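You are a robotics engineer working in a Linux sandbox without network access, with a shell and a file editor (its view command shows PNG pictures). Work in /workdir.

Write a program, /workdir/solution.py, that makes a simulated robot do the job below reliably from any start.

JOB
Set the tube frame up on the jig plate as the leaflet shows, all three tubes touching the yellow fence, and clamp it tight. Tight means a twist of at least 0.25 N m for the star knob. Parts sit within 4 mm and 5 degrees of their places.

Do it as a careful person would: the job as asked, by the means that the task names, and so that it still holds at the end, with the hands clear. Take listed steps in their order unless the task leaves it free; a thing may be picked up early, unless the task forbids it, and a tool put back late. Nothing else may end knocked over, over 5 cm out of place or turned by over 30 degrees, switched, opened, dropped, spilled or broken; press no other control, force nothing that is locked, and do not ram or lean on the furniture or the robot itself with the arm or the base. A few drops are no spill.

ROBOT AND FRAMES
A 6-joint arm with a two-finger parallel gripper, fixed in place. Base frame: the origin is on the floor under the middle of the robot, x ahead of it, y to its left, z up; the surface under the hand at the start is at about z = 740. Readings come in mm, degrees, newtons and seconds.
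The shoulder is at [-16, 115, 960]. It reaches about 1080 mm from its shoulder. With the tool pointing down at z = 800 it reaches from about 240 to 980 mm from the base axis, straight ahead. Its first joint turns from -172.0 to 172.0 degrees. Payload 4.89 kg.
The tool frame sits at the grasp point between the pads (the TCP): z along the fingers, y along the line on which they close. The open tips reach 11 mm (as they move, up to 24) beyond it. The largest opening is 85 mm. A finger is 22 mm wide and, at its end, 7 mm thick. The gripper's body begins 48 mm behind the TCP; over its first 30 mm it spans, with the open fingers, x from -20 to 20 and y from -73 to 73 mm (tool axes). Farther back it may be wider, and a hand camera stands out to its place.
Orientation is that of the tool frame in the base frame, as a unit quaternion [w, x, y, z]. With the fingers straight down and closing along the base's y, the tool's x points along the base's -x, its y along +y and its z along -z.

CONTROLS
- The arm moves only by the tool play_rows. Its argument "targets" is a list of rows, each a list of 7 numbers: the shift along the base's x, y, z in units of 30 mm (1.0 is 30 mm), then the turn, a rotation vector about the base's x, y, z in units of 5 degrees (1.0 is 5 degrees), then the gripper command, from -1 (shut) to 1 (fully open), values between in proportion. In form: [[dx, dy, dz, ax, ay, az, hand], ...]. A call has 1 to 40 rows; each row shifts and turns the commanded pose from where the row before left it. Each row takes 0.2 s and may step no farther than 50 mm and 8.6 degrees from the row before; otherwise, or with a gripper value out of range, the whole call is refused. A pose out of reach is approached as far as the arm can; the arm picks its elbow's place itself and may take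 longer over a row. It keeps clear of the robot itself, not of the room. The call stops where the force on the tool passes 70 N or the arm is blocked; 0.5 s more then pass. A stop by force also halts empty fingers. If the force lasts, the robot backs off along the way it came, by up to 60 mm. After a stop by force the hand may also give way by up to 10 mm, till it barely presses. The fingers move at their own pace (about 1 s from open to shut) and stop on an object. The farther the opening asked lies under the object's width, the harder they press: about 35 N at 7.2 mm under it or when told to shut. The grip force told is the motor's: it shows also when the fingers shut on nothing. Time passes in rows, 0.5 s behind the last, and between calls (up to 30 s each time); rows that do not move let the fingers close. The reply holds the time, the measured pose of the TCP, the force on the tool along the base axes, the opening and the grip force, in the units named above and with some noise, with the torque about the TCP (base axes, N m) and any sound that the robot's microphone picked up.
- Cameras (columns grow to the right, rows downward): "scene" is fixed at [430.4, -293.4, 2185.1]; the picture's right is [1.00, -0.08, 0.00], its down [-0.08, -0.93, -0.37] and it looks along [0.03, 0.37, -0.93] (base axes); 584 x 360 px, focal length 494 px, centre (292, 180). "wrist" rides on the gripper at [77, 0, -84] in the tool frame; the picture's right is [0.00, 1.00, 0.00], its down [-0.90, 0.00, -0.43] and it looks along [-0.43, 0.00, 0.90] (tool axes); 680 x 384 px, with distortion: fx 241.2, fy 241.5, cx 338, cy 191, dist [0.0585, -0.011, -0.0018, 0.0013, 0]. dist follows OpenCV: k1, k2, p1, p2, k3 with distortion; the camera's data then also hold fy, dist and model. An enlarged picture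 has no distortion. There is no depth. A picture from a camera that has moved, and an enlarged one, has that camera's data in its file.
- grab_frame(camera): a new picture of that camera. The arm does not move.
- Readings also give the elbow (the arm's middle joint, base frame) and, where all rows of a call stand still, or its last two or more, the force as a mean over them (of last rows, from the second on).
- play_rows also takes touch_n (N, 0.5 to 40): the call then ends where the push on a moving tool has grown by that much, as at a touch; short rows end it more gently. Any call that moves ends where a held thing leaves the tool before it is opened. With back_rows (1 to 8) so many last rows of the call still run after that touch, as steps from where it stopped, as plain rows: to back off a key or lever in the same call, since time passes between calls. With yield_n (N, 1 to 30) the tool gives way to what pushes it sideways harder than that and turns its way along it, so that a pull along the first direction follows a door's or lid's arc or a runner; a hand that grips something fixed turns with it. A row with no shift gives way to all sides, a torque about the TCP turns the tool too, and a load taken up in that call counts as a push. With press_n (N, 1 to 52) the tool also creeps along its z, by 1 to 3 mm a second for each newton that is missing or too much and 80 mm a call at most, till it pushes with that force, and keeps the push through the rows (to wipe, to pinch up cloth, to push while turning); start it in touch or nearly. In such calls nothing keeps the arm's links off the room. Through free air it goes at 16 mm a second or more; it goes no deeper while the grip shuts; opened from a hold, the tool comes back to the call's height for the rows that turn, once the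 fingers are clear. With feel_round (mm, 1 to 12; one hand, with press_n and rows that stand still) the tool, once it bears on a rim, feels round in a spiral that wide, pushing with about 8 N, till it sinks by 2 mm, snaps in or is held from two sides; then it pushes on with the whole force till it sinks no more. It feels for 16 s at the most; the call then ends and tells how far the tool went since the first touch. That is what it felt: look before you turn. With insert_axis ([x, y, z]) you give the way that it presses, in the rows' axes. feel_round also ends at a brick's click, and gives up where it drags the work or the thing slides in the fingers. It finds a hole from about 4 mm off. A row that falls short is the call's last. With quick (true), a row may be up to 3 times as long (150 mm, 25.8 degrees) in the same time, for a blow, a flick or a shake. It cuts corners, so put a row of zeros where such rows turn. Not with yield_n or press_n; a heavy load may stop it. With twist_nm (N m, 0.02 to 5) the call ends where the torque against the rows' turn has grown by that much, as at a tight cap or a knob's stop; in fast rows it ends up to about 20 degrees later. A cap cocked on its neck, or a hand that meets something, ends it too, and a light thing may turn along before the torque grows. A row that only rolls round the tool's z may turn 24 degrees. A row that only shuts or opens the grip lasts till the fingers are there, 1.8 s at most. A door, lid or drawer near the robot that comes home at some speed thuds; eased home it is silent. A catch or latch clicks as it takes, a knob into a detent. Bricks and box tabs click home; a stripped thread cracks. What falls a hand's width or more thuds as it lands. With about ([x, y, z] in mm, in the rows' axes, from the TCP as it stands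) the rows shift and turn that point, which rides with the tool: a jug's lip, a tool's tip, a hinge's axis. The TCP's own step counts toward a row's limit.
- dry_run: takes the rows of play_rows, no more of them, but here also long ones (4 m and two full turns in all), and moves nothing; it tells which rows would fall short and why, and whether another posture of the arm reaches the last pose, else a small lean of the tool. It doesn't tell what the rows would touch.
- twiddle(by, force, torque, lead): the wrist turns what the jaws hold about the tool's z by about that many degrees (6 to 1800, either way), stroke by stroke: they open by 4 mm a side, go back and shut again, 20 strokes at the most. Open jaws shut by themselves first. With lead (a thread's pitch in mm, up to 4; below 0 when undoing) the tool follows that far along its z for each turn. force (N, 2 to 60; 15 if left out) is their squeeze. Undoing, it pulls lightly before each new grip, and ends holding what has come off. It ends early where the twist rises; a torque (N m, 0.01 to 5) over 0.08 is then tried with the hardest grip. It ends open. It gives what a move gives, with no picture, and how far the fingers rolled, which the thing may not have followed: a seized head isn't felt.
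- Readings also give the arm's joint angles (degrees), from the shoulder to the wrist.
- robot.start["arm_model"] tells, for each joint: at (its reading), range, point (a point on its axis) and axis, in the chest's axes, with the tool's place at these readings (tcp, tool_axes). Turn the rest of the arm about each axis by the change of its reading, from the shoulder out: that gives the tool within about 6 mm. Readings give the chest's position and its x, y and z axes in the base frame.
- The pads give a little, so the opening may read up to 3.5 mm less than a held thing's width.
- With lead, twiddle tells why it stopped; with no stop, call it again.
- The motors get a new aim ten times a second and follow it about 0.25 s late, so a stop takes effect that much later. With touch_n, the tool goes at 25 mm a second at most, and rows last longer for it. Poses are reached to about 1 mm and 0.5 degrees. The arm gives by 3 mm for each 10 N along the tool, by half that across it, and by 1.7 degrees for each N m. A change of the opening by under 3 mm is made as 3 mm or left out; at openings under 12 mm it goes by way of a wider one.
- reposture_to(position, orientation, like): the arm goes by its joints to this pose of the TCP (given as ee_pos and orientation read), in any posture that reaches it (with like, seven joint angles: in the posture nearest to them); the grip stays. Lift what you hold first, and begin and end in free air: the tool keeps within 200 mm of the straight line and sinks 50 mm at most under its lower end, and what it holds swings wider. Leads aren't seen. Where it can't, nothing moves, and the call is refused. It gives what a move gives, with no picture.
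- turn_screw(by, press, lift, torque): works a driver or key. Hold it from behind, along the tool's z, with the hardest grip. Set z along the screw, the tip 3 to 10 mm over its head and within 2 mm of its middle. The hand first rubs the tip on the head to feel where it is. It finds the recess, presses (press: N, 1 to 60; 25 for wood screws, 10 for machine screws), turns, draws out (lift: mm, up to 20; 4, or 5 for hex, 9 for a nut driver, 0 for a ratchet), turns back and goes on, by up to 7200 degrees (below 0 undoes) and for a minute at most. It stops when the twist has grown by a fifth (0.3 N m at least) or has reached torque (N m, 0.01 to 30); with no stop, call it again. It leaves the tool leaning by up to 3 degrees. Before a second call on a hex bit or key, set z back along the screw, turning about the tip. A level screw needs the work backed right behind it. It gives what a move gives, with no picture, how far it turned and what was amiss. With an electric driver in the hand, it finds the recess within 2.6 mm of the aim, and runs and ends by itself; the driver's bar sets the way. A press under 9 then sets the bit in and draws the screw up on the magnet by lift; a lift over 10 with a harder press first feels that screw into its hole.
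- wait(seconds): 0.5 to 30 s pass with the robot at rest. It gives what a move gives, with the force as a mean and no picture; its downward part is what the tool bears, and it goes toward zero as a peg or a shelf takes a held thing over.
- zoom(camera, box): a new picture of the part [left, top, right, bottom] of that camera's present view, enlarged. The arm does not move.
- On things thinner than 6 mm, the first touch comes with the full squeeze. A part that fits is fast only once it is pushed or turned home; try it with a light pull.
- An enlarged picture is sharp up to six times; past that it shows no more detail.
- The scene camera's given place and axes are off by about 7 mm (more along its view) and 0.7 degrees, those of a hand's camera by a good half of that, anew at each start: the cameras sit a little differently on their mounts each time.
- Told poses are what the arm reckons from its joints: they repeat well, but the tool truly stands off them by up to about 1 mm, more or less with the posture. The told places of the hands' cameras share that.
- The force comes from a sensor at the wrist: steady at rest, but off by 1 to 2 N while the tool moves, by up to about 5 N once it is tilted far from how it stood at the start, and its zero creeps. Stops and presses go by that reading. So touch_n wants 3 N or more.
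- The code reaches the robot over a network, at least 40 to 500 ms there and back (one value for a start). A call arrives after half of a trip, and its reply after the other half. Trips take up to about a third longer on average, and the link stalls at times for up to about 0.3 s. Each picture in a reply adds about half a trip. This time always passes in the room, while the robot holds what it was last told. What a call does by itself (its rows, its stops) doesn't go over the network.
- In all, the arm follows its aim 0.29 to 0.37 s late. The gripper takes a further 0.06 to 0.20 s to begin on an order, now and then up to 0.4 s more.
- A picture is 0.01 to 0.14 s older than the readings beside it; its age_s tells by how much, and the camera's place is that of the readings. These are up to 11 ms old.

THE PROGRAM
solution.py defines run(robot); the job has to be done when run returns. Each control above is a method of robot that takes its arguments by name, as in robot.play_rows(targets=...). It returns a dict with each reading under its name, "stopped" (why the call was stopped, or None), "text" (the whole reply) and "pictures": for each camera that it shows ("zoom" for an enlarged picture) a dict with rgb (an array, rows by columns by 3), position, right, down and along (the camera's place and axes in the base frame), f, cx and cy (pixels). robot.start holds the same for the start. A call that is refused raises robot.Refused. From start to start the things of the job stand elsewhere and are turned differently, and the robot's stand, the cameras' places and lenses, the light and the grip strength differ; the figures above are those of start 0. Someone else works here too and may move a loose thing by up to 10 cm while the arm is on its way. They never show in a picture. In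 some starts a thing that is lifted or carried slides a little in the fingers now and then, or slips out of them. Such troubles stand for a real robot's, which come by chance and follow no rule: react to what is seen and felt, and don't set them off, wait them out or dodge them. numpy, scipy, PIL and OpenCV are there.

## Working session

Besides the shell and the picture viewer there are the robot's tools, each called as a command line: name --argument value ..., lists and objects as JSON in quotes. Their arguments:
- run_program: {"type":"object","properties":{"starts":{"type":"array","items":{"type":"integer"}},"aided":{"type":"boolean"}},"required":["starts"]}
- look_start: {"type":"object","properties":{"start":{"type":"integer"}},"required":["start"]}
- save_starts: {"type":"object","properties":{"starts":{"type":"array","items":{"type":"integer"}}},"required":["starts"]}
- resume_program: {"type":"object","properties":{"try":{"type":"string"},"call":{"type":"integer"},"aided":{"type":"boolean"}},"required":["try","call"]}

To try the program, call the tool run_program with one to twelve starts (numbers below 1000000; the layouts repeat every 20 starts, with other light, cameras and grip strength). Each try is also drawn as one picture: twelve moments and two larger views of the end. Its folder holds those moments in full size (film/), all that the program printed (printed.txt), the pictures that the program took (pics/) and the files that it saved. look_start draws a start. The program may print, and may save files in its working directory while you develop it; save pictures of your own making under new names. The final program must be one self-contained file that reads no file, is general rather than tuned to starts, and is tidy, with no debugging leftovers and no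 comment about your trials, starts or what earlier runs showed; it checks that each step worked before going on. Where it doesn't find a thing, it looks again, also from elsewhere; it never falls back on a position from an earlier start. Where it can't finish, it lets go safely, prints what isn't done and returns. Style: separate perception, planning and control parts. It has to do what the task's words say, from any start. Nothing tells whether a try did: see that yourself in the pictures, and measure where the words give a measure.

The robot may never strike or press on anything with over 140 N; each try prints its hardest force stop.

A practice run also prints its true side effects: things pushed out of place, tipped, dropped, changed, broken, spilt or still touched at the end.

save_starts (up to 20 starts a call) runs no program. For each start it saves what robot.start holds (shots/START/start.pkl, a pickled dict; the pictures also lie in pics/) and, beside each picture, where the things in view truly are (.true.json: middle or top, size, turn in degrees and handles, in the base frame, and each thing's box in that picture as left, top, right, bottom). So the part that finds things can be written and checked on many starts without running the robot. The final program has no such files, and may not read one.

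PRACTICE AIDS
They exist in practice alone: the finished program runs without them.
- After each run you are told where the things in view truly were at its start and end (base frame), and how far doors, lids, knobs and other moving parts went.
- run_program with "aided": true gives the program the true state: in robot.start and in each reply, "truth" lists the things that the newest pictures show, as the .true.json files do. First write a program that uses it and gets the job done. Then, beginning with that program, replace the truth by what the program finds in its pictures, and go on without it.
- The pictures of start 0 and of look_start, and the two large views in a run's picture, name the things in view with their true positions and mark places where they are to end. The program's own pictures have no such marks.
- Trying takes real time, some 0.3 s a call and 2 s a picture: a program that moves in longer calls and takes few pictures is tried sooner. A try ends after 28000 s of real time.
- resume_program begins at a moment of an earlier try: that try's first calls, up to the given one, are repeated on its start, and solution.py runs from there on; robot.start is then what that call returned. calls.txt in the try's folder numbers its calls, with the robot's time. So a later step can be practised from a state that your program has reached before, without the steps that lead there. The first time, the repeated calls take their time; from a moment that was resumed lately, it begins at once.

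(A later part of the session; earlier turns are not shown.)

run_program --starts '[20,21,22,23,24,25,26,27,28,29]'

```text
start 20: the program ran to its end; ended at 41 s after 26 calls; force stops 0; side effects: none; picture: runs/012_start20/film.png
truly, at the start (base frame, mm): stop pin middle [685.0, 338.0, 759.0], turned 86.0 degrees; stop pin middle [890.0, 190.0, 759.0], turned -139.0 degrees; stop pin middle [531.0, 5.0, 759.0], turned 137.0 degrees; stop pin middle [727.0, 53.0, 759.0], turned -31.0 degrees; long square tube middle [278.0, 616.0, 755.0], turned 35.0 degrees; long square tube middle [356.0, 430.0, 755.0], turned 33.0 degrees; short square tube middle [504.0, 452.0, 755.0], turned 48.0 degrees; clamp bar middle [805.0, -52.0, 747.0], turned 118.0 degrees; star knob middle [630.0, -73.0, 755.0], turned -168.0 degrees
truly, at the end (base frame, mm): stop pin middle [685.0, 338.0, 759.0], turned 86.0 degrees; stop pin middle [890.0, 190.0, 759.0], turned -139.0 degrees; stop pin middle [531.0, 5.0, 759.0], turned 137.0 degrees; stop pin middle [727.0, 53.0, 759.0], turned -31.0 degrees; long square tube middle [278.0, 616.0, 755.0], turned 35.0 degrees; long square tube middle [356.0, 430.0, 755.0], turned 33.0 degrees; short square tube middle [504.0, 452.0, 755.0], turned 48.0 degrees; clamp bar middle [805.0, -52.0, 747.0], turned 118.0 degrees; star knob middle [630.0, -73.0, 755.0], turned -168.0 degrees
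cal [17, 18, 19, 19, 18, 16, 17] [547.7 236.6 764. ] -45.04 [-0.7  3.1 -2.3  0.1 -0.1  0.4] 0.11

start 21: the program ran to its end; ended at 37 s after 26 calls; force stops 0; side effects: none; picture: runs/012_start21/film.png
truly, at the start (base frame, mm): stop pin middle [669.0, 223.0, 765.0], turned -60.0 degrees; stop pin middle [854.0, 109.0, 759.0], turned -13.0 degrees; stop pin middle [837.0, 339.0, 759.0], turned -119.0 degrees; stop pin middle [787.0, 113.0, 759.0], turned 22.0 degrees; long square tube middle [452.0, 619.0, 755.0], turned -134.0 degrees; long square tube middle [421.0, 690.0, 755.0], turned 52.0 degrees; short square tube middle [256.0, 707.0, 755.0], turned -140.0 degrees; clamp bar middle [756.0, 400.0, 747.0], turned 137.0 degrees; star knob middle [719.0, 166.0, 755.0], turned -8.0 degrees
truly, at the end (base frame, mm): stop pin middle [669.0, 223.0, 765.0], turned -60.0 degrees; stop pin middle [854.0, 109.0, 759.0], turned -13.0 degrees; stop pin middle [837.0, 339.0, 759.0], turned -119.0 degrees; stop pin middle [787.0, 113.0, 759.0], turned 22.0 degrees; long square tube middle [452.0, 619.0, 755.0], turned -134.0 degrees; long square tube middle [421.0, 690.0, 755.0], turned 52.0 degrees; short square tube middle [256.0, 707.0, 755.0], turned -140.0 degrees; clamp bar middle [756.0, 400.0, 747.0], turned 137.0 degrees; star knob middle [719.0, 166.0, 755.0], turned -8.0 degrees
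cal [19, 15, 19, 17, 19, 18, 20] [618.5 449.  764. ] -44.96 [ 0.1 -0.4 -2.2 -0.2  0.3 -0.3] 0.09

start 22: the program ran to its end; ended at 37 s after 26 calls; force stops 0; side effects: none; picture: runs/012_start22/film.png
truly, at the start (base frame, mm): stop pin middle [546.0, 34.0, 759.0], turned 150.0 degrees; stop pin middle [364.0, 210.0, 759.0], turned 179.0 degrees; stop pin middle [918.0, -52.0, 759.0], turned 96.0 degrees; stop pin middle [773.0, -13.0, 759.0], turned -114.0 degrees; long square tube middle [303.0, 348.0, 755.0], turned 53.0 degrees; long square tube middle [360.0, 515.0, 755.0], turned -47.0 degrees; short square tube middle [223.0, 437.0, 755.0], turned 52.0 degrees; clamp bar middle [895.0, 159.0, 747.0], turned 69.0 degrees; star knob middle [756.0, 69.0, 755.0], turned -59.0 degrees
truly, at the end (base frame, mm): stop pin middle [546.0, 34.0, 759.0], turned 150.0 degrees; stop pin middle [364.0, 210.0, 759.0], turned 179.0 degrees; stop pin middle [918.0, -52.0, 759.0], turned 96.0 degrees; stop pin middle [773.0, -13.0, 759.0], turned -114.0 degrees; long square tube middle [303.0, 348.0, 755.0], turned 53.0 degrees; long square tube middle [360.0, 515.0, 755.0], turned -47.0 degrees; clamp bar middle [895.0, 159.0, 747.0], turned 69.0 degrees; star knob middle [756.0, 69.0, 755.0], turned -59.0 degrees
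cal [16, 18, 19, 18, 18, 14, 18] [548.3 237.1 764. ] -44.93 [-0.7 -1.5 -3.6 -0.2  0.3  0.2] 0.13

start 23: the program ran to its end; ended at 45 s after 26 calls; force stops 0; side effects: none; picture: runs/012_start23/film.png
truly, at the start (base frame, mm): stop pin middle [293.0, 322.0, 759.0], turned 38.0 degrees; stop pin middle [634.0, 427.0, 759.0], turned -96.0 degrees; stop pin middle [673.0, 54.0, 759.0], turned 53.0 degrees; stop pin middle [527.0, 565.0, 759.0], turned -87.0 degrees; long square tube middle [107.0, 614.0, 755.0], turned -148.0 degrees; long square tube middle [308.0, 600.0, 755.0], turned -124.0 degrees; short square tube middle [263.0, 776.0, 755.0], turned 118.0 degrees; clamp bar middle [622.0, 125.0, 747.0], turned 121.0 degrees; star knob middle [381.0, 271.0, 755.0], turned -43.0 degrees
truly, at the end (base frame, mm): stop pin middle [293.0, 322.0, 759.0], turned 38.0 degrees; stop pin middle [634.0, 427.0, 759.0], turned -96.0 degrees; stop pin middle [673.0, 54.0, 759.0], turned 53.0 degrees; stop pin middle [527.0, 565.0, 759.0], turned -87.0 degrees; long square tube middle [107.0, 614.0, 755.0], turned -148.0 degrees; long square tube middle [308.0, 600.0, 755.0], turned -124.0 degrees; short square tube middle [263.0, 776.0, 755.0], turned 118.0 degrees; clamp bar middle [622.0, 125.0, 747.0], turned 121.0 degrees; star knob middle [381.0, 271.0, 755.0], turned -43.0 degrees
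cal [16, 17, 19, 17, 19, 17, 19] [442.2 412.6 763.2] -45.14 [ 3.1  1.4 -9.9 -0.1  0.2  0.2] 0.11

start 24: the program ran to its end; ended at 43 s after 26 calls; force stops 0; side effects: none; picture: runs/012_start24/film.png
truly, at the start (base frame, mm): stop pin middle [457.0, 257.0, 759.0], turned -179.0 degrees; stop pin middle [946.0, 184.0, 759.0], turned -42.0 degrees; stop pin middle [744.0, 422.0, 759.0], turned 162.0 degrees; stop pin middle [936.0, 23.0, 759.0], turned -32.0 degrees; long square tube middle [424.0, 622.0, 755.0], turned 47.0 degrees; long square tube middle [465.0, 570.0, 755.0], turned -128.0 degrees; short square tube middle [312.0, 667.0, 755.0], turned -86.0 degrees; clamp bar middle [821.0, 139.0, 747.0], turned -35.0 degrees; star knob middle [910.0, 305.0, 755.0], turned 20.0 degrees
truly, at the end (base frame, mm): stop pin middle [457.0, 257.0, 759.0], turned -179.0 degrees; stop pin middle [946.0, 184.0, 759.0], turned -42.0 degrees; stop pin middle [744.0, 422.0, 759.0], turned 162.0 degrees; stop pin middle [936.0, 23.0, 759.0], turned -32.0 degrees; long square tube middle [424.0, 622.0, 755.0], turned 47.0 degrees; long square tube middle [465.0, 570.0, 755.0], turned -128.0 degrees; short square tube middle [312.0, 667.0, 755.0], turned -86.0 degrees; clamp bar middle [821.0, 139.0, 747.0], turned -35.0 degrees; star knob middle [910.0, 305.0, 755.0], turned 20.0 degrees
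cal [19, 18, 19, 18, 19, 18, 18] [618.5 307.4 763.6] -45.04 [ 2.3  0.1 -5.4 -0.4  0.3  0.2] 0.1

start 25: the program ran to its end; ended at 38 s after 26 calls; force stops 0; side effects: none; picture: runs/012_start25/film.png
truly, at the start (base frame, mm): stop pin middle [784.0, 177.0, 752.0], turned -134.0 degrees; stop pin middle [632.0, 200.0, 759.0], turned 76.0 degrees; stop pin middle [880.0, 425.0, 759.0], turned 143.0 degrees; stop pin middle [904.0, 71.0, 759.0], turned 81.0 degrees; long square tube middle [549.0, 613.0, 755.0], turned -137.0 degrees; long square tube middle [378.0, 602.0, 755.0], turned 59.0 degrees; short square tube middle [493.0, 753.0, 755.0], turned -28.0 degrees; clamp bar middle [878.0, 284.0, 747.0], turned -51.0 degrees; star knob middle [818.0, 100.0, 755.0], turned -134.0 degrees
truly, at the end (base frame, mm): stop pin middle [784.0, 177.0, 752.0], turned -134.0 degrees; stop pin middle [632.0, 200.0, 759.0], turned 76.0 degrees; stop pin middle [880.0, 425.0, 759.0], turned 143.0 degrees; stop pin middle [904.0, 71.0, 759.0], turned 81.0 degrees; long square tube middle [549.0, 613.0, 755.0], turned -137.0 degrees; long square tube middle [378.0, 602.0, 755.0], turned 59.0 degrees; short square tube middle [493.0, 753.0, 755.0], turned -28.0 degrees; clamp bar middle [878.0, 284.0, 747.0], turned -51.0 degrees; star knob middle [818.0, 100.0, 755.0], turned -134.0 degrees
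cal [15, 18, 19, 15, 19, 15, 16] [653.5 413.3 763. ] -45.03 [-1.1 -1.4 -1.3  0.3 -0.2  0.1] 0.17

start 26: the program crashed; ended at 0 s after 0 calls; force stops 0; side effects: none; picture: runs/012_start26/film.png
truly, at the start (base frame, mm): stop pin middle [718.0, 131.0, 759.0], turned -69.0 degrees; stop pin middle [764.0, 512.0, 759.0], turned 70.0 degrees; stop pin middle [846.0, 384.0, 759.0], turned 180.0 degrees; stop pin middle [910.0, 409.0, 759.0], turned -108.0 degrees; long square tube middle [608.0, 598.0, 755.0], turned -170.0 degrees; long square tube middle [408.0, 677.0, 755.0], turned -43.0 degrees; short square tube middle [310.0, 543.0, 755.0], turned 112.0 degrees; clamp bar middle [859.0, 145.0, 747.0], turned -141.0 degrees; star knob middle [922.0, 295.0, 755.0], turned 149.0 degrees
truly, at the end (base frame, mm): stop pin middle [718.0, 131.0, 759.0], turned -69.0 degrees; stop pin middle [764.0, 512.0, 759.0], turned 70.0 degrees; stop pin middle [846.0, 384.0, 759.0], turned 180.0 degrees; stop pin middle [910.0, 409.0, 759.0], turned -108.0 degrees; long square tube middle [608.0, 598.0, 755.0], turned -170.0 degrees; long square tube middle [408.0, 677.0, 755.0], turned -43.0 degrees; short square tube middle [310.0, 543.0, 755.0], turned 112.0 degrees; clamp bar middle [859.0, 145.0, 747.0], turned -141.0 degrees; star knob middle [922.0, 295.0, 755.0], turned 149.0 degrees
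Traceback (most recent call last):
  File "solution.py", line 882, in run
    jig=[j for j in js if j is not None][0]
        ~~~~~~~~~~~~~~~~~~~~~~~~~~~~~~~~^^^
IndexError: list index out of range

start 27: the program ran to its end; ended at 51 s after 26 calls; force stops 0; side effects: none; picture: runs/012_start27/film.png
truly, at the start (base frame, mm): stop pin middle [715.0, 488.0, 759.0], turned 31.0 degrees; stop pin middle [747.0, 354.0, 752.0], turned -134.0 degrees; stop pin middle [689.0, 294.0, 759.0], turned 68.0 degrees; stop pin middle [811.0, 405.0, 759.0], turned 71.0 degrees; long square tube middle [357.0, 644.0, 755.0], turned 50.0 degrees; long square tube middle [213.0, 723.0, 755.0], turned -78.0 degrees; short square tube middle [304.0, 853.0, 755.0], turned 38.0 degrees; clamp bar middle [738.0, 582.0, 747.0], turned 33.0 degrees; star knob middle [878.0, 247.0, 755.0], turned -115.0 degrees
truly, at the end (base frame, mm): stop pin middle [715.0, 488.0, 759.0], turned 31.0 degrees; stop pin middle [747.0, 354.0, 752.0], turned -134.0 degrees; stop pin middle [689.0, 294.0, 759.0], turned 68.0 degrees; stop pin middle [811.0, 405.0, 759.0], turned 71.0 degrees; long square tube middle [357.0, 644.0, 755.0], turned 50.0 degrees; long square tube middle [213.0, 723.0, 755.0], turned -78.0 degrees; short square tube middle [304.0, 853.0, 755.0], turned 38.0 degrees; clamp bar middle [738.0, 582.0, 747.0], turned 33.0 degrees; star knob middle [878.0, 247.0, 755.0], turned -115.0 degrees
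cal [14, 18, 20, 15, 19, 13, 17] [548.  519.9 764.2] -44.96 [-0.8  1.5  1.5  0.2  0.3 -0.5] 0.1

start 28: the program ran to its end; ended at 37 s after 26 calls; force stops 0; side effects: none; picture: runs/012_start28/film.png
truly, at the start (base frame, mm): stop pin middle [684.0, 150.0, 759.0], turned 121.0 degrees; stop pin middle [591.0, 215.0, 759.0], turned 19.0 degrees; stop pin middle [406.0, 213.0, 759.0], turned -35.0 degrees; stop pin middle [699.0, 324.0, 753.0], turned 28.0 degrees; long square tube middle [448.0, 579.0, 755.0], turned 28.0 degrees; long square tube middle [322.0, 576.0, 755.0], turned 41.0 degrees; short square tube middle [303.0, 737.0, 755.0], turned 141.0 degrees; clamp bar middle [834.0, 154.0, 747.0], turned 56.0 degrees; star knob middle [710.0, 44.0, 755.0], turned -28.0 degrees
truly, at the end (base frame, mm): stop pin middle [684.0, 150.0, 759.0], turned 121.0 degrees; stop pin middle [591.0, 215.0, 759.0], turned 19.0 degrees; stop pin middle [406.0, 213.0, 759.0], turned -35.0 degrees; stop pin middle [699.0, 324.0, 753.0], turned 28.0 degrees; long square tube middle [448.0, 579.0, 755.0], turned 28.0 degrees; long square tube middle [322.0, 576.0, 755.0], turned 41.0 degrees; short square tube middle [303.0, 737.0, 755.0], turned 141.0 degrees; clamp bar middle [834.0, 154.0, 747.0], turned 56.0 degrees; star knob middle [710.0, 44.0, 755.0], turned -28.0 degrees
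cal [17, 16, 19, 17, 19, 15, 17] [512.7 344.1 763.6] -44.99 [ 3.4  1.5  0.6  0.4 -0.1  0.2] 0.14

start 29: the program ran to its end; ended at 36 s after 26 calls; force stops 0; side effects: none; picture: runs/012_start29/film.png
truly, at the start (base frame, mm): stop pin middle [553.0, 580.0, 759.0], turned -110.0 degrees; stop pin middle [409.0, 297.0, 759.0], turned 126.0 degrees; stop pin middle [466.0, 232.0, 759.0], turned -7.0 degrees; stop pin middle [511.0, 309.0, 759.0], turned -164.0 degrees; long square tube middle [401.0, 632.0, 755.0], turned 50.0 degrees; long square tube middle [224.0, 569.0, 755.0], turned 56.0 degrees; short square tube middle [246.0, 772.0, 755.0], turned 105.0 degrees; clamp bar middle [673.0, 184.0, 747.0], turned 164.0 degrees; star knob middle [808.0, 389.0, 755.0], turned -88.0 degrees
truly, at the end (base frame, mm): stop pin middle [553.0, 580.0, 759.0], turned -110.0 degrees; stop pin middle [409.0, 297.0, 759.0], turned 126.0 degrees; stop pin middle [466.0, 232.0, 759.0], turned -7.0 degrees; stop pin middle [511.0, 309.0, 759.0], turned -164.0 degrees; long square tube middle [401.0, 632.0, 755.0], turned 50.0 degrees; long square tube middle [224.0, 569.0, 755.0], turned 56.0 degrees; short square tube middle [246.0, 772.0, 755.0], turned 105.0 degrees; clamp bar middle [673.0, 184.0, 747.0], turned 164.0 degrees; star knob middle [808.0, 389.0, 755.0], turned -88.0 degrees
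cal [16, 18, 19, 18, 18, 12, 17] [477.9 449.1 764.2] -45.04 [ 0.  -0.1  4.7 -0.1  0.2 -0. ] 0.11
```

run_program --starts '[30,31,32,33,34,35,36,37,38,39]'

```text
start 30: the program ran to its end; ended at 49 s after 26 calls; force stops 0; side effects: none; picture: runs/013_start30/film.png
truly, at the start (base frame, mm): stop pin middle [623.0, 335.0, 759.0], turned -171.0 degrees; stop pin middle [784.0, 329.0, 759.0], turned -55.0 degrees; stop pin middle [829.0, 101.0, 759.0], turned -25.0 degrees; stop pin middle [695.0, 507.0, 759.0], turned -6.0 degrees; long square tube middle [346.0, 535.0, 755.0], turned 45.0 degrees; long square tube middle [396.0, 664.0, 755.0], turned -133.0 degrees; short square tube middle [245.0, 791.0, 755.0], turned 9.0 degrees; clamp bar middle [748.0, 195.0, 747.0], turned 111.0 degrees; star knob middle [570.0, 192.0, 755.0], turned -72.0 degrees
truly, at the end (base frame, mm): stop pin middle [623.0, 335.0, 759.0], turned -171.0 degrees; stop pin middle [784.0, 329.0, 759.0], turned -55.0 degrees; stop pin middle [829.0, 101.0, 759.0], turned -25.0 degrees; stop pin middle [695.0, 507.0, 759.0], turned -6.0 degrees; long square tube middle [346.0, 535.0, 755.0], turned 45.0 degrees; long square tube middle [396.0, 664.0, 755.0], turned -133.0 degrees; short square tube middle [245.0, 791.0, 755.0], turned 9.0 degrees; clamp bar middle [748.0, 195.0, 747.0], turned 111.0 degrees; star knob middle [570.0, 192.0, 755.0], turned -72.0 degrees
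cal [19, 17, 19, 20, 19, 17, 18] [546.9 449.2 763.6] -45.0 [-2.   1.9  8.   0.1 -0.  -0.6] 0.14

start 31: the program ran to its end; ended at 45 s after 26 calls; force stops 0; side effects: none; picture: runs/013_start31/film.png
truly, at the start (base frame, mm): stop pin middle [568.0, 60.0, 759.0], turned -114.0 degrees; stop pin middle [495.0, 168.0, 759.0], turned 15.0 degrees; stop pin middle [543.0, 239.0, 759.0], turned 94.0 degrees; stop pin middle [769.0, 438.0, 759.0], turned -92.0 degrees; long square tube middle [276.0, 499.0, 755.0], turned 20.0 degrees; long square tube middle [222.0, 757.0, 755.0], turned 44.0 degrees; short square tube middle [241.0, 626.0, 755.0], turned 52.0 degrees; clamp bar middle [815.0, 232.0, 747.0], turned 67.0 degrees; star knob middle [651.0, 46.0, 755.0], turned -124.0 degrees; leaflet middle [608.0, 655.0, 873.0], turned -45.0 degrees
truly, at the end (base frame, mm): stop pin middle [568.0, 60.0, 759.0], turned -114.0 degrees; stop pin middle [495.0, 168.0, 759.0], turned 15.0 degrees; stop pin middle [543.0, 239.0, 759.0], turned 94.0 degrees; stop pin middle [769.0, 438.0, 759.0], turned -92.0 degrees; long square tube middle [276.0, 499.0, 755.0], turned 20.0 degrees; long square tube middle [222.0, 757.0, 755.0], turned 44.0 degrees; short square tube middle [241.0, 626.0, 755.0], turned 52.0 degrees; clamp bar middle [815.0, 232.0, 747.0], turned 67.0 degrees; star knob middle [651.0, 46.0, 755.0], turned -124.0 degrees
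cal [18, 15, 19, 14, 19, 14, 18] [477.6 377.5 764. ] -45.03 [ 0.  -2.1 -4.4  0.2  0.2 -0.3] 0.09

start 32: the program ran to its end; ended at 40 s after 26 calls; force stops 0; side effects: none; picture: runs/013_start32/film.png
truly, at the start (base frame, mm): stop pin middle [653.0, 167.0, 759.0], turned -144.0 degrees; stop pin middle [630.0, 65.0, 752.0], turned 117.0 degrees; stop pin middle [770.0, 406.0, 759.0], turned 66.0 degrees; stop pin middle [791.0, 272.0, 759.0], turned -70.0 degrees; long square tube middle [507.0, 496.0, 755.0], turned 65.0 degrees; long square tube middle [401.0, 515.0, 755.0], turned 43.0 degrees; short square tube middle [435.0, 706.0, 755.0], turned 160.0 degrees; clamp bar middle [867.0, 300.0, 747.0], turned -156.0 degrees; star knob middle [921.0, 57.0, 755.0], turned 147.0 degrees
truly, at the end (base frame, mm): stop pin middle [653.0, 167.0, 759.0], turned -144.0 degrees; stop pin middle [630.0, 65.0, 752.0], turned 117.0 degrees; stop pin middle [770.0, 406.0, 759.0], turned 66.0 degrees; stop pin middle [791.0, 272.0, 759.0], turned -70.0 degrees; long square tube middle [507.0, 496.0, 755.0], turned 65.0 degrees; long square tube middle [401.0, 515.0, 755.0], turned 43.0 degrees; short square tube middle [435.0, 706.0, 755.0], turned 160.0 degrees; clamp bar middle [867.0, 300.0, 747.0], turned -156.0 degrees; star knob middle [921.0, 57.0, 755.0], turned 147.0 degrees
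cal [18, 19, 19, 18, 19, 15, 18] [618.4 308.5 763.5] -44.92 [-2.  -1.7 -4.8 -0.3  0.3 -0.2] 0.12

start 33: the program ran to its end; ended at 40 s after 26 calls; force stops 0; side effects: none; picture: runs/013_start33/film.png
truly, at the start (base frame, mm): stop pin middle [668.0, 88.0, 759.0], turned 176.0 degrees; stop pin middle [441.0, 220.0, 759.0], turned 59.0 degrees; stop pin middle [799.0, 366.0, 759.0], turned 4.0 degrees; stop pin middle [674.0, 17.0, 759.0], turned -130.0 degrees; long square tube middle [650.0, 444.0, 755.0], turned -63.0 degrees; long square tube middle [258.0, 617.0, 755.0], turned -163.0 degrees; short square tube middle [337.0, 485.0, 755.0], turned 104.0 degrees; clamp bar middle [753.0, 107.0, 747.0], turned -150.0 degrees; star knob middle [511.0, 155.0, 755.0], turned -56.0 degrees
truly, at the end (base frame, mm): stop pin middle [668.0, 88.0, 759.0], turned 176.0 degrees; stop pin middle [441.0, 220.0, 759.0], turned 59.0 degrees; stop pin middle [799.0, 366.0, 759.0], turned 4.0 degrees; stop pin middle [674.0, 17.0, 759.0], turned -130.0 degrees; long square tube middle [650.0, 444.0, 755.0], turned -63.0 degrees; long square tube middle [258.0, 617.0, 755.0], turned -163.0 degrees; short square tube middle [337.0, 485.0, 755.0], turned 104.0 degrees; clamp bar middle [753.0, 107.0, 747.0], turned -150.0 degrees; star knob middle [511.0, 155.0, 755.0], turned -56.0 degrees
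cal [18, 15, 19, 18, 16, 15, 20] [513.1 343.3 764.5] -45.03 [ 1.3  1.8  2.1 -0.3  0.8  0.2] 0.1

start 34: the program ran to its end; ended at 38 s after 26 calls; force stops 0; side effects: none; picture: runs/013_start34/film.png
truly, at the start (base frame, mm): stop pin middle [982.0, 375.0, 759.0], turned 112.0 degrees; stop pin middle [819.0, 232.0, 759.0], turned 12.0 degrees; stop pin middle [801.0, 512.0, 759.0], turned 172.0 degrees; stop pin middle [546.0, 315.0, 759.0], turned -151.0 degrees; long square tube middle [504.0, 660.0, 755.0], turned -120.0 degrees; long square tube middle [399.0, 661.0, 755.0], turned 47.0 degrees; short square tube middle [395.0, 786.0, 755.0], turned -12.0 degrees; clamp bar middle [853.0, 125.0, 747.0], turned -34.0 degrees; star knob middle [702.0, 338.0, 755.0], turned 76.0 degrees
truly, at the end (base frame, mm): stop pin middle [982.0, 375.0, 759.0], turned 112.0 degrees; stop pin middle [819.0, 232.0, 759.0], turned 12.0 degrees; stop pin middle [801.0, 512.0, 759.0], turned 172.0 degrees; stop pin middle [546.0, 315.0, 759.0], turned -151.0 degrees; long square tube middle [504.0, 660.0, 755.0], turned -120.0 degrees; long square tube middle [399.0, 661.0, 755.0], turned 47.0 degrees; short square tube middle [395.0, 786.0, 755.0], turned -12.0 degrees; clamp bar middle [853.0, 125.0, 747.0], turned -34.0 degrees; star knob middle [702.0, 338.0, 755.0], turned 76.0 degrees
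cal [16, 17, 18, 19, 19, 14, 16] [617.8 449.1 764. ] -45.04 [ 1.3 -0.9 -4.  -0.1  0.1  0.2] 0.12

start 35: the program ran to its end; ended at 43 s after 26 calls; force stops 0; side effects: none; picture: runs/013_start35/film.png
truly, at the start (base frame, mm): stop pin middle [490.0, 197.0, 759.0], turned -77.0 degrees; stop pin middle [671.0, 171.0, 759.0], turned 156.0 degrees; stop pin middle [431.0, 267.0, 759.0], turned 171.0 degrees; stop pin middle [729.0, 204.0, 759.0], turned 84.0 degrees; long square tube middle [314.0, 820.0, 755.0], turned 74.0 degrees; long square tube middle [347.0, 560.0, 755.0], turned 43.0 degrees; short square tube middle [223.0, 662.0, 755.0], turned -138.0 degrees; clamp bar middle [900.0, 351.0, 747.0], turned 126.0 degrees; star knob middle [785.0, 91.0, 755.0], turned -33.0 degrees
truly, at the end (base frame, mm): stop pin middle [490.0, 197.0, 759.0], turned -77.0 degrees; stop pin middle [671.0, 171.0, 759.0], turned 156.0 degrees; stop pin middle [431.0, 267.0, 759.0], turned 171.0 degrees; stop pin middle [729.0, 204.0, 759.0], turned 84.0 degrees; long square tube middle [314.0, 820.0, 755.0], turned 74.0 degrees; long square tube middle [347.0, 560.0, 755.0], turned 43.0 degrees; short square tube middle [223.0, 662.0, 755.0], turned -138.0 degrees; clamp bar middle [900.0, 351.0, 747.0], turned 126.0 degrees; star knob middle [785.0, 91.0, 755.0], turned -33.0 degrees
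cal [16, 19, 20, 18, 19, 14, 17] [512.6 412.5 764. ] -45.12 [ -2.6   1.6 -10.2  -0.3   0.1   0.1] 0.13

start 36: the program ran to its end; ended at 41 s after 26 calls; force stops 0; side effects: none; picture: runs/013_start36/film.png
truly, at the start (base frame, mm): stop pin middle [1002.0, 188.0, 759.0], turned 23.0 degrees; stop pin middle [857.0, 421.0, 759.0], turned -146.0 degrees; stop pin middle [711.0, 295.0, 759.0], turned 55.0 degrees; stop pin middle [803.0, 488.0, 759.0], turned -168.0 degrees; long square tube middle [506.0, 579.0, 755.0], turned 51.0 degrees; long square tube middle [434.0, 634.0, 755.0], turned 64.0 degrees; short square tube middle [277.0, 664.0, 755.0], turned 122.0 degrees; clamp bar middle [856.0, 169.0, 747.0], turned -52.0 degrees; star knob middle [589.0, 236.0, 755.0], turned -134.0 degrees
truly, at the end (base frame, mm): stop pin middle [1002.0, 188.0, 759.0], turned 23.0 degrees; stop pin middle [857.0, 421.0, 759.0], turned -146.0 degrees; stop pin middle [711.0, 295.0, 759.0], turned 55.0 degrees; stop pin middle [803.0, 488.0, 759.0], turned -168.0 degrees; long square tube middle [506.0, 579.0, 755.0], turned 51.0 degrees; long square tube middle [434.0, 634.0, 755.0], turned 64.0 degrees; short square tube middle [277.0, 664.0, 755.0], turned 122.0 degrees; clamp bar middle [856.0, 169.0, 747.0], turned -52.0 degrees; star knob middle [589.0, 236.0, 755.0], turned -134.0 degrees
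cal [18, 18, 19, 17, 19, 15, 18] [654.2 413.8 763.8] -45.02 [ 1.2 -1.5 -2.3 -0.5 -0.1  0.3] 0.09

start 37: the program ran to its end; ended at 48 s after 26 calls; force stops 0; side effects: none; picture: runs/013_start37/film.png
truly, at the start (base frame, mm): stop pin middle [590.0, 42.0, 759.0], turned 38.0 degrees; stop pin middle [819.0, 326.0, 759.0], turned -6.0 degrees; stop pin middle [744.0, 387.0, 759.0], turned -87.0 degrees; stop pin middle [584.0, 472.0, 759.0], turned 1.0 degrees; long square tube middle [419.0, 559.0, 755.0], turned -122.0 degrees; long square tube middle [313.0, 588.0, 755.0], turned 37.0 degrees; short square tube middle [362.0, 742.0, 755.0], turned -150.0 degrees; clamp bar middle [695.0, 110.0, 747.0], turned 143.0 degrees; star knob middle [856.0, 146.0, 755.0], turned 111.0 degrees
truly, at the end (base frame, mm): stop pin middle [590.0, 42.0, 759.0], turned 38.0 degrees; stop pin middle [819.0, 326.0, 759.0], turned -6.0 degrees; stop pin middle [744.0, 387.0, 759.0], turned -87.0 degrees; stop pin middle [584.0, 472.0, 759.0], turned 1.0 degrees; long square tube middle [419.0, 559.0, 755.0], turned -122.0 degrees; long square tube middle [313.0, 588.0, 755.0], turned 37.0 degrees; short square tube middle [362.0, 742.0, 755.0], turned -150.0 degrees; clamp bar middle [695.0, 110.0, 747.0], turned 143.0 degrees; star knob middle [856.0, 146.0, 755.0], turned 111.0 degrees
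cal [17, 18, 19, 18, 18, 14, 17] [512.9 342.9 763.8] -45.02 [-0.6  1.8  4.9 -0.1 -0.1  0.2] 0.1

start 38: the program ran to its end; ended at 44 s after 26 calls; force stops 0; side effects: none; picture: runs/013_start38/film.png
truly, at the start (base frame, mm): stop pin middle [573.0, 59.0, 759.0], turned -137.0 degrees; stop pin middle [694.0, 4.0, 759.0], turned -116.0 degrees; stop pin middle [619.0, -28.0, 759.0], turned 32.0 degrees; stop pin middle [485.0, 104.0, 759.0], turned 34.0 degrees; long square tube middle [347.0, 366.0, 755.0], turned 39.0 degrees; long square tube middle [283.0, 413.0, 755.0], turned 56.0 degrees; short square tube middle [198.0, 530.0, 755.0], turned -33.0 degrees; clamp bar middle [860.0, 41.0, 747.0], turned -162.0 degrees; star knob middle [790.0, -66.0, 755.0], turned 6.0 degrees
truly, at the end (base frame, mm): stop pin middle [573.0, 59.0, 759.0], turned -137.0 degrees; stop pin middle [694.0, 4.0, 759.0], turned -116.0 degrees; stop pin middle [619.0, -28.0, 759.0], turned 32.0 degrees; stop pin middle [485.0, 104.0, 759.0], turned 34.0 degrees; long square tube middle [347.0, 366.0, 755.0], turned 39.0 degrees; long square tube middle [283.0, 413.0, 755.0], turned 56.0 degrees; short square tube middle [198.0, 530.0, 755.0], turned -33.0 degrees; clamp bar middle [860.0, 41.0, 747.0], turned -162.0 degrees; star knob middle [790.0, -66.0, 755.0], turned 6.0 degrees
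cal [16, 18, 18, 18, 19, 14, 16] [547.9 237.  764.4] -45.06 [-2.7 -0.5 -8.3 -0.1  0.4  0.2] 0.1

start 39: the program ran to its end; ended at 43 s after 26 calls; force stops 0; side effects: none; picture: runs/013_start39/film.png
truly, at the start (base frame, mm): stop pin middle [680.0, 264.0, 759.0], turned 27.0 degrees; stop pin middle [493.0, 141.0, 759.0], turned -67.0 degrees; stop pin middle [907.0, 119.0, 759.0], turned 115.0 degrees; stop pin middle [612.0, 62.0, 759.0], turned 110.0 degrees; long square tube middle [461.0, 548.0, 755.0], turned 38.0 degrees; long square tube middle [310.0, 494.0, 755.0], turned 47.0 degrees; short square tube middle [181.0, 487.0, 755.0], turned 23.0 degrees; clamp bar middle [764.0, 120.0, 747.0], turned 140.0 degrees; star knob middle [703.0, -38.0, 755.0], turned 146.0 degrees; leaflet middle [773.0, 459.0, 873.0], turned -54.0 degrees
truly, at the end (base frame, mm): stop pin middle [680.0, 264.0, 759.0], turned 27.0 degrees; stop pin middle [493.0, 141.0, 759.0], turned -67.0 degrees; stop pin middle [907.0, 119.0, 759.0], turned 115.0 degrees; stop pin middle [612.0, 62.0, 759.0], turned 110.0 degrees; long square tube middle [461.0, 548.0, 755.0], turned 38.0 degrees; long square tube middle [310.0, 494.0, 755.0], turned 47.0 degrees; short square tube middle [181.0, 487.0, 755.0], turned 23.0 degrees; clamp bar middle [764.0, 120.0, 747.0], turned 140.0 degrees; star knob middle [703.0, -38.0, 755.0], turned 146.0 degrees
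cal [14, 16, 20, 17, 18, 12, 17] [548.4 308.9 764.4] -44.98 [ 0.4  5.1  0.1 -0.2  0.1 -0.6] 0.13
```

```bash
cd /workdir/dev && ls -la && cat mk.sh && cat p0_head.py
```

```text
total 192
drwxr-xr-x 2 agent agent  4096 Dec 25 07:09 .
drwxr-xr-x 7 agent agent  4096 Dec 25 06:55 ..
-rw-r--r-- 1 agent agent  3094 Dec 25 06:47 cal0.py
-rw-r--r-- 1 agent agent   943 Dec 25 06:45 common.py
-rw-r--r-- 1 agent agent 41469 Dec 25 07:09 core.py
-rw-r--r-- 1 agent agent   912 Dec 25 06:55 data.py
-rw-r--r-- 1 agent agent  1150 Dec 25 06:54 job0.py
-rw-r--r-- 1 agent agent  1058 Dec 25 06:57 job1.py
-rw-r--r-- 1 agent agent  2281 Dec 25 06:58 job2.py
-rw-r--r-- 1 agent agent   390 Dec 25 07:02 job3.py
-rw-r--r-- 1 agent agent  1172 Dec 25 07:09 job4.py
-rw-r--r-- 1 agent agent  1182 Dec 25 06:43 lib0.py
-rw-r--r-- 1 agent agent  1782 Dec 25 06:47 m1.py
-rw-r--r-- 1 agent agent   960 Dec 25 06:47 m2.py
-rw-r--r-- 1 agent agent   130 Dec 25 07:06 mk.sh
-rw-r--r-- 1 agent agent  1342 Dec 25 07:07 o1.txt
-rw-r--r-- 1 agent agent   610 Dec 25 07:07 o2.txt
-rw-r--r-- 1 agent agent  9811 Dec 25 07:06 p0_head.py
-rw-r--r-- 1 agent agent  9613 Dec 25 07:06 p1_view.py
-rw-r--r-- 1 agent agent 15611 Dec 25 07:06 p2_parts.py
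-rw-r--r-- 1 agent agent  3351 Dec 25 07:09 p3_plan.py
-rw-r--r-- 1 agent agent  3083 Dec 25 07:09 p4_arm.py
-rw-r--r-- 1 agent agent   759 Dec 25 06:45 t1.py
-rw-r--r-- 1 agent agent   321 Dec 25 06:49 t2.py
-rw-r--r-- 1 agent agent   464 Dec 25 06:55 t3.py
-rw-r--r-- 1 agent agent   846 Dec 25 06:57 t4.py
-rw-r--r-- 1 agent agent   684 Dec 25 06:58 t5.py
-rw-r--r-- 1 agent agent   213 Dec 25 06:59 t6.py
-rw-r--r-- 1 agent agent   828 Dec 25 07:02 t7.py
-rw-r--r-- 1 agent agent  1460 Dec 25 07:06 t8.py
-rw-r--r-- 1 agent agent   224 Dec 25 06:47 x0.npy
cd /workdir/dev
cat p0_head.py p1_view.py p2_parts.py p3_plan.py p4_arm.py > core.py
cat core.py ${1:-p5_job.py} > ../solution.py
"""Set a tube frame up on a jig plate and clamp it.

The leaflet's steps: four stop pins into the plate, two long tubes against pins and
fence, the short tube between them along the fence, the clamp bar over the stud, the
star knob screwed down on it.

Parts of this file: geometry, perception, planning, control, the job.
Lengths are in mm, angles in degrees, forces in N.  The jig frame has its origin at the
foot of the stud, x away from the fence, z up.
"""
from dataclasses import dataclass
from itertools import product

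import cv2
import numpy as np
from scipy import ndimage
from scipy.optimize import least_squares
from scipy.spatial.transform import Rotation

# ======================================================================================
# Geometry
# ======================================================================================

TABLE_Z_GUESS = 740.0
PLATE_HEIGHT = 24.0
PLATE_X, PLATE_Y = (-160.0, 110.0), (-125.0, 125.0)
FENCE_X, FENCE_Y, FENCE_HEIGHT = (-157.0, -137.0), (-110.0, 110.0), 12.0
HOLE_RADIUS = 8.0
HOLES = np.array([[x, y, 0.0] for x in (-75, -25, 25, 75) for y in (-100, -50, 0, 50, 100)])
STUD_HEIGHT = 56.0
RACK_X, RACK_Y, RACK_HEIGHT = (167.0, 213.0), (-115.0, 115.0), 22.0
BENCH_X, BENCH_Y = (-660.0, 620.0), (-300.0, 420.0)
LEAFLET_WIDTH, LEAFLET_LEAN = 420.0, 30.0

PIN_RADIUS, PIN_HEAD, PIN_SHANK = 12.5, 24.0, 14.0
TUBE_SIDE, LONG_TUBE_LENGTH, SHORT_TUBE_LENGTH = 30.0, 200.0, 113.0
BAR_LENGTH, BAR_WIDTH, BAR_HEIGHT = 170.0, 25.0, 14.0
KNOB_FLATS, KNOB_STAR, KNOB_HUB = 37.0, 15.0, 16.0

CAMERA_IN_TOOL = np.array([77.0, 0.0, -84.0])
FORWARD, LEFT, UP = np.eye(3)
NOUGHT = np.zeros(3)


def turn(axis, degrees):
    """Rotation matrix about an axis."""
    axis = np.asarray(axis, float)
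    return Rotation.from_rotvec(axis / np.linalg.norm(axis) * degrees, degrees=True).as_matrix()


def rotation(vector):
    return Rotation.from_rotvec(vector, degrees=True).as_matrix()


def rotation_vector(matrix):
    return Rotation.from_matrix(matrix).as_rotvec(degrees=True)


def wrap(angle, period=360.0):
    return (angle + period / 2) % period - period / 2


def bearing(vector):
    return float(np.degrees(np.arctan2(vector[1], vector[0])))


def heading(yaw):
    return np.array([np.cos(np.radians(yaw)), np.sin(np.radians(yaw)), 0.0])


def ring(count):
    """Unit vectors round the z axis."""
    angles = np.linspace(0, 2 * np.pi, count, endpoint=False)
    return np.stack([np.cos(angles), np.sin(angles), np.zeros(count)], axis=1)


def tool_down(yaw, lean=0.0):
    """Tool axes, fingers down, camera on the side opposite to `yaw`.

    A positive lean swings the fingers towards the camera's side.
    """
    return turn(UP, yaw) @ np.diag([-1.0, 1.0, -1.0]) @ turn(LEFT, lean)


@dataclass
class Pose:
    """A rigid placement: position p and axes R (columns)."""
    p: np.ndarray
    R: np.ndarray

    @staticmethod
    def flat(position, yaw=0.0):
        return Pose(np.array(position, float), turn(UP, yaw))

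    @property
    def yaw(self):
        return bearing(self.R[:, 0])

    def apply(self, points):
        return np.asarray(points, float) @ self.R.T + self.p

    def local(self, points):
        return (np.asarray(points, float) - self.p) @ self.R

    def inverse(self):
        return Pose(-self.R.T @ self.p, self.R.T)

    def shifted(self, shift):
        return Pose(self.p + shift, self.R)

    def __matmul__(self, other):
        return Pose(self.apply(other.p), self.R @ other.R)


@dataclass
class Solid:
    """A box whose edges along z are rounded off: a cylinder if it has no flats."""
    pose: Pose
    half: np.ndarray
    radius: float = 0.0

    @staticmethod
    def box(x, y, z):
        spans = np.array([x, y, z], float)
        return Solid(Pose.flat(spans.mean(axis=1)), np.abs(spans[:, 1] - spans[:, 0]) / 2)

    @staticmethod
    def cylinder(radius, z):
        return Solid(Pose.flat([0, 0, np.mean(z)]), np.array([0, 0, abs(z[1] - z[0]) / 2]), radius)

    def placed(self, pose):
        return Solid(pose @ self.pose, self.half, self.radius)

    def distance(self, points):
        """Signed distance from the surface, negative inside."""
        q = np.abs(self.pose.local(points)) - self.half
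        x, y, top = q[..., 0], q[..., 1], q[..., 2]
        side = np.hypot(np.maximum(x, 0), np.maximum(y, 0)) + np.minimum(np.maximum(x, y), 0) - self.radius
        return np.hypot(np.maximum(side, 0), np.maximum(top, 0)) + np.minimum(np.maximum(side, top), 0)

    def skin(self, spacing):
        """Points all over the surface."""
        reach = self.half + [self.radius, self.radius, 0]
        grid = np.array(list(product(*(np.linspace(-r, r, int(np.ceil(2 * r / spacing)) + 1) for r in reach))))
        grid = grid[np.any(np.isclose(np.abs(grid), reach), axis=1)]
        if self.radius:
            grid[:, :2] *= np.minimum(1, self.radius / np.maximum(np.hypot(grid[:, 0], grid[:, 1]), 1e-6))[:, None]
        return self.pose.apply(grid)


def clearance(points, solids):
    """Each point's distance from the nearest solid."""
    return np.min([solid.distance(points) for solid in solids] or [np.full(points.shape[:-1], np.inf)], axis=0)


def tip_reach(opening):
    """How far the finger tips reach beyond the TCP."""
    return float(np.interp(opening, [0, 25, 37, 45, 55, 70, 85], [24, 23.8, 23, 22, 20.2, 16.5, 11]))


def finger_solids(opening):
    """Pads, their backs and the knuckles, in the tool frame."""
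    tip, face = tip_reach(opening), opening / 2
    return [Solid.box((-half_width, half_width), (side * (face + inner), side * (face + outer)), (tip - top, tip - bottom))
            for half_width, inner, outer, bottom, top in ((11, 0, 7, 0, 38), (8, 7, 13.2, 6, 43), (14, 0, 13, 38, 62),
                                                          (11, 13, 33, 44, 62))
            for side in (-1, 1)]


def palm_solids():
    """Linkage, housing, camera and wrist flange, in the tool frame."""
    return [Solid.box((-19, 19), (-70, 70), (-95, -46)), Solid.box((-55, 0), (-20, 20), (-122, -84)),
            Solid.box((30, 100), (-20, 20), (-125, -82)), Solid.cylinder(42, (-200, -90))]


def jig_solids():
    """Plate, fence, stud and pin rack, in the jig frame."""
    table = -PLATE_HEIGHT
    return [Solid.box(PLATE_X, PLATE_Y, (table, 0)), Solid.box(FENCE_X, FENCE_Y, (0, FENCE_HEIGHT)),
            Solid.cylinder(10, (0, 8)), Solid.cylinder(5, (0, STUD_HEIGHT)),
            Solid.box(RACK_X, RACK_Y, (table, table + RACK_HEIGHT)), Solid.box((178, 202), (-138, 138), (table, table + 6))]


def leaflet_solids():
    """The leaning board and its prop; the origin is the middle of its lower edge, y points behind it."""
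    x = (-LEAFLET_WIDTH / 2 - 3, LEAFLET_WIDTH / 2 + 3)
    board = Solid.box(x, (0, 25), (0, 310)).placed(Pose(NOUGHT, turn(FORWARD, -LEAFLET_LEAN)))
    return [board, Solid.box(x, (40, 195), (0, 65)), Solid.box(x, (90, 190), (0, 150)), Solid.box(x, (140, 180), (0, 240))]


@dataclass(eq=False)
class Shape:
    """A kind of part, centred on the piece of it that is gripped.

    `hull` spans the outline that stands out in a picture, `tint` weighs the colour channels
    so that the part is brighter than what is round it, `rests` are the ways in which it
    can lie (axes, height of its centre), the proper one first.
    """
    name: str
    count: int
    solids: list
    hull: np.ndarray
    tint: tuple
    rests: list
    length: float
    is_round: bool = False
    longest_edge: float = np.inf


def beam_shape(name, count, length, width, height, tint, outline_levels):
    hull = np.array(list(product((-length / 2, length / 2), (-width / 2, width / 2), outline_levels)))
    rests = [(np.eye(3), height / 2)] + [(turn(FORWARD, 90), width / 2)] * (width != height)
    body = Solid.box((-length / 2, length / 2), (-width / 2, width / 2), (-height / 2, height / 2))
    return Shape(name, count, [body], hull, tint, rests, length)


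def pin_shape():
    half, chamfer = PIN_HEAD / 2, 2.0
    hull = np.concatenate([ring(48) * radius + UP * z for radius, z in
                           ((PIN_RADIUS, -half), (PIN_RADIUS, half - chamfer), (PIN_RADIUS - chamfer, half))])
    solids = [Solid.cylinder(PIN_RADIUS, (-half, half)), Solid.cylinder(HOLE_RADIUS, (-half - PIN_SHANK, -half))]
    rests = [(np.eye(3), half + PIN_SHANK), (turn(LEFT, 90), PIN_RADIUS), (turn(LEFT, 180), half)]
    return Shape("stop pin", 4, solids, hull, (1.0, -1.3, 0.0), rests, PIN_HEAD + PIN_SHANK, is_round=True)


def knob_shape():
    half = KNOB_STAR / 2
    star = ring(96) * (18.5 + 2.4 * np.cos(6 * np.linspace(0, 2 * np.pi, 96, endpoint=False)))[:, None]
    hull = np.concatenate([star + UP * half, star - UP * half, ring(48) * 10.7 - UP * (half + KNOB_HUB)])
    solids = [Solid.cylinder(20.5, (-half, half)), Solid.cylinder(10.7, (-half - KNOB_HUB, -half))]
    rests = [(np.eye(3), half + KNOB_HUB), (turn(LEFT, 90) @ turn(UP, 90), KNOB_FLATS / 2), (turn(LEFT, 180), half)]
    return Shape("star knob", 1, solids, hull, (-1.0, 0.0, 0.0), rests, 42.0, is_round=True, longest_edge=3.0)


PIN = pin_shape()
KNOB = knob_shape()
LONG_TUBE = beam_shape("long tube", 2, LONG_TUBE_LENGTH, TUBE_SIDE, TUBE_SIDE, (0.0, 0.0, 1.0), [TUBE_SIDE / 2])
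SHORT_TUBE = beam_shape("short tube", 1, SHORT_TUBE_LENGTH, TUBE_SIDE, TUBE_SIDE, (0.0, 0.0, 1.0), [TUBE_SIDE / 2])
BAR = beam_shape("clamp bar", 1, BAR_LENGTH, BAR_WIDTH, BAR_HEIGHT, (-1.0, 0.0, 1.0), [-BAR_HEIGHT / 2, BAR_HEIGHT / 2])
SHAPES = (PIN, LONG_TUBE, SHORT_TUBE, BAR, KNOB)


@dataclass(eq=False)
class Part:
    """A part where it was seen; `support` (0 to 1) is the share of its outline that the pictures bear out."""
    shape: Shape
    pose: Pose
    support: float = 0.0

    def solids(self):
        return [solid.placed(self.pose) for solid in self.shape.solids]
```

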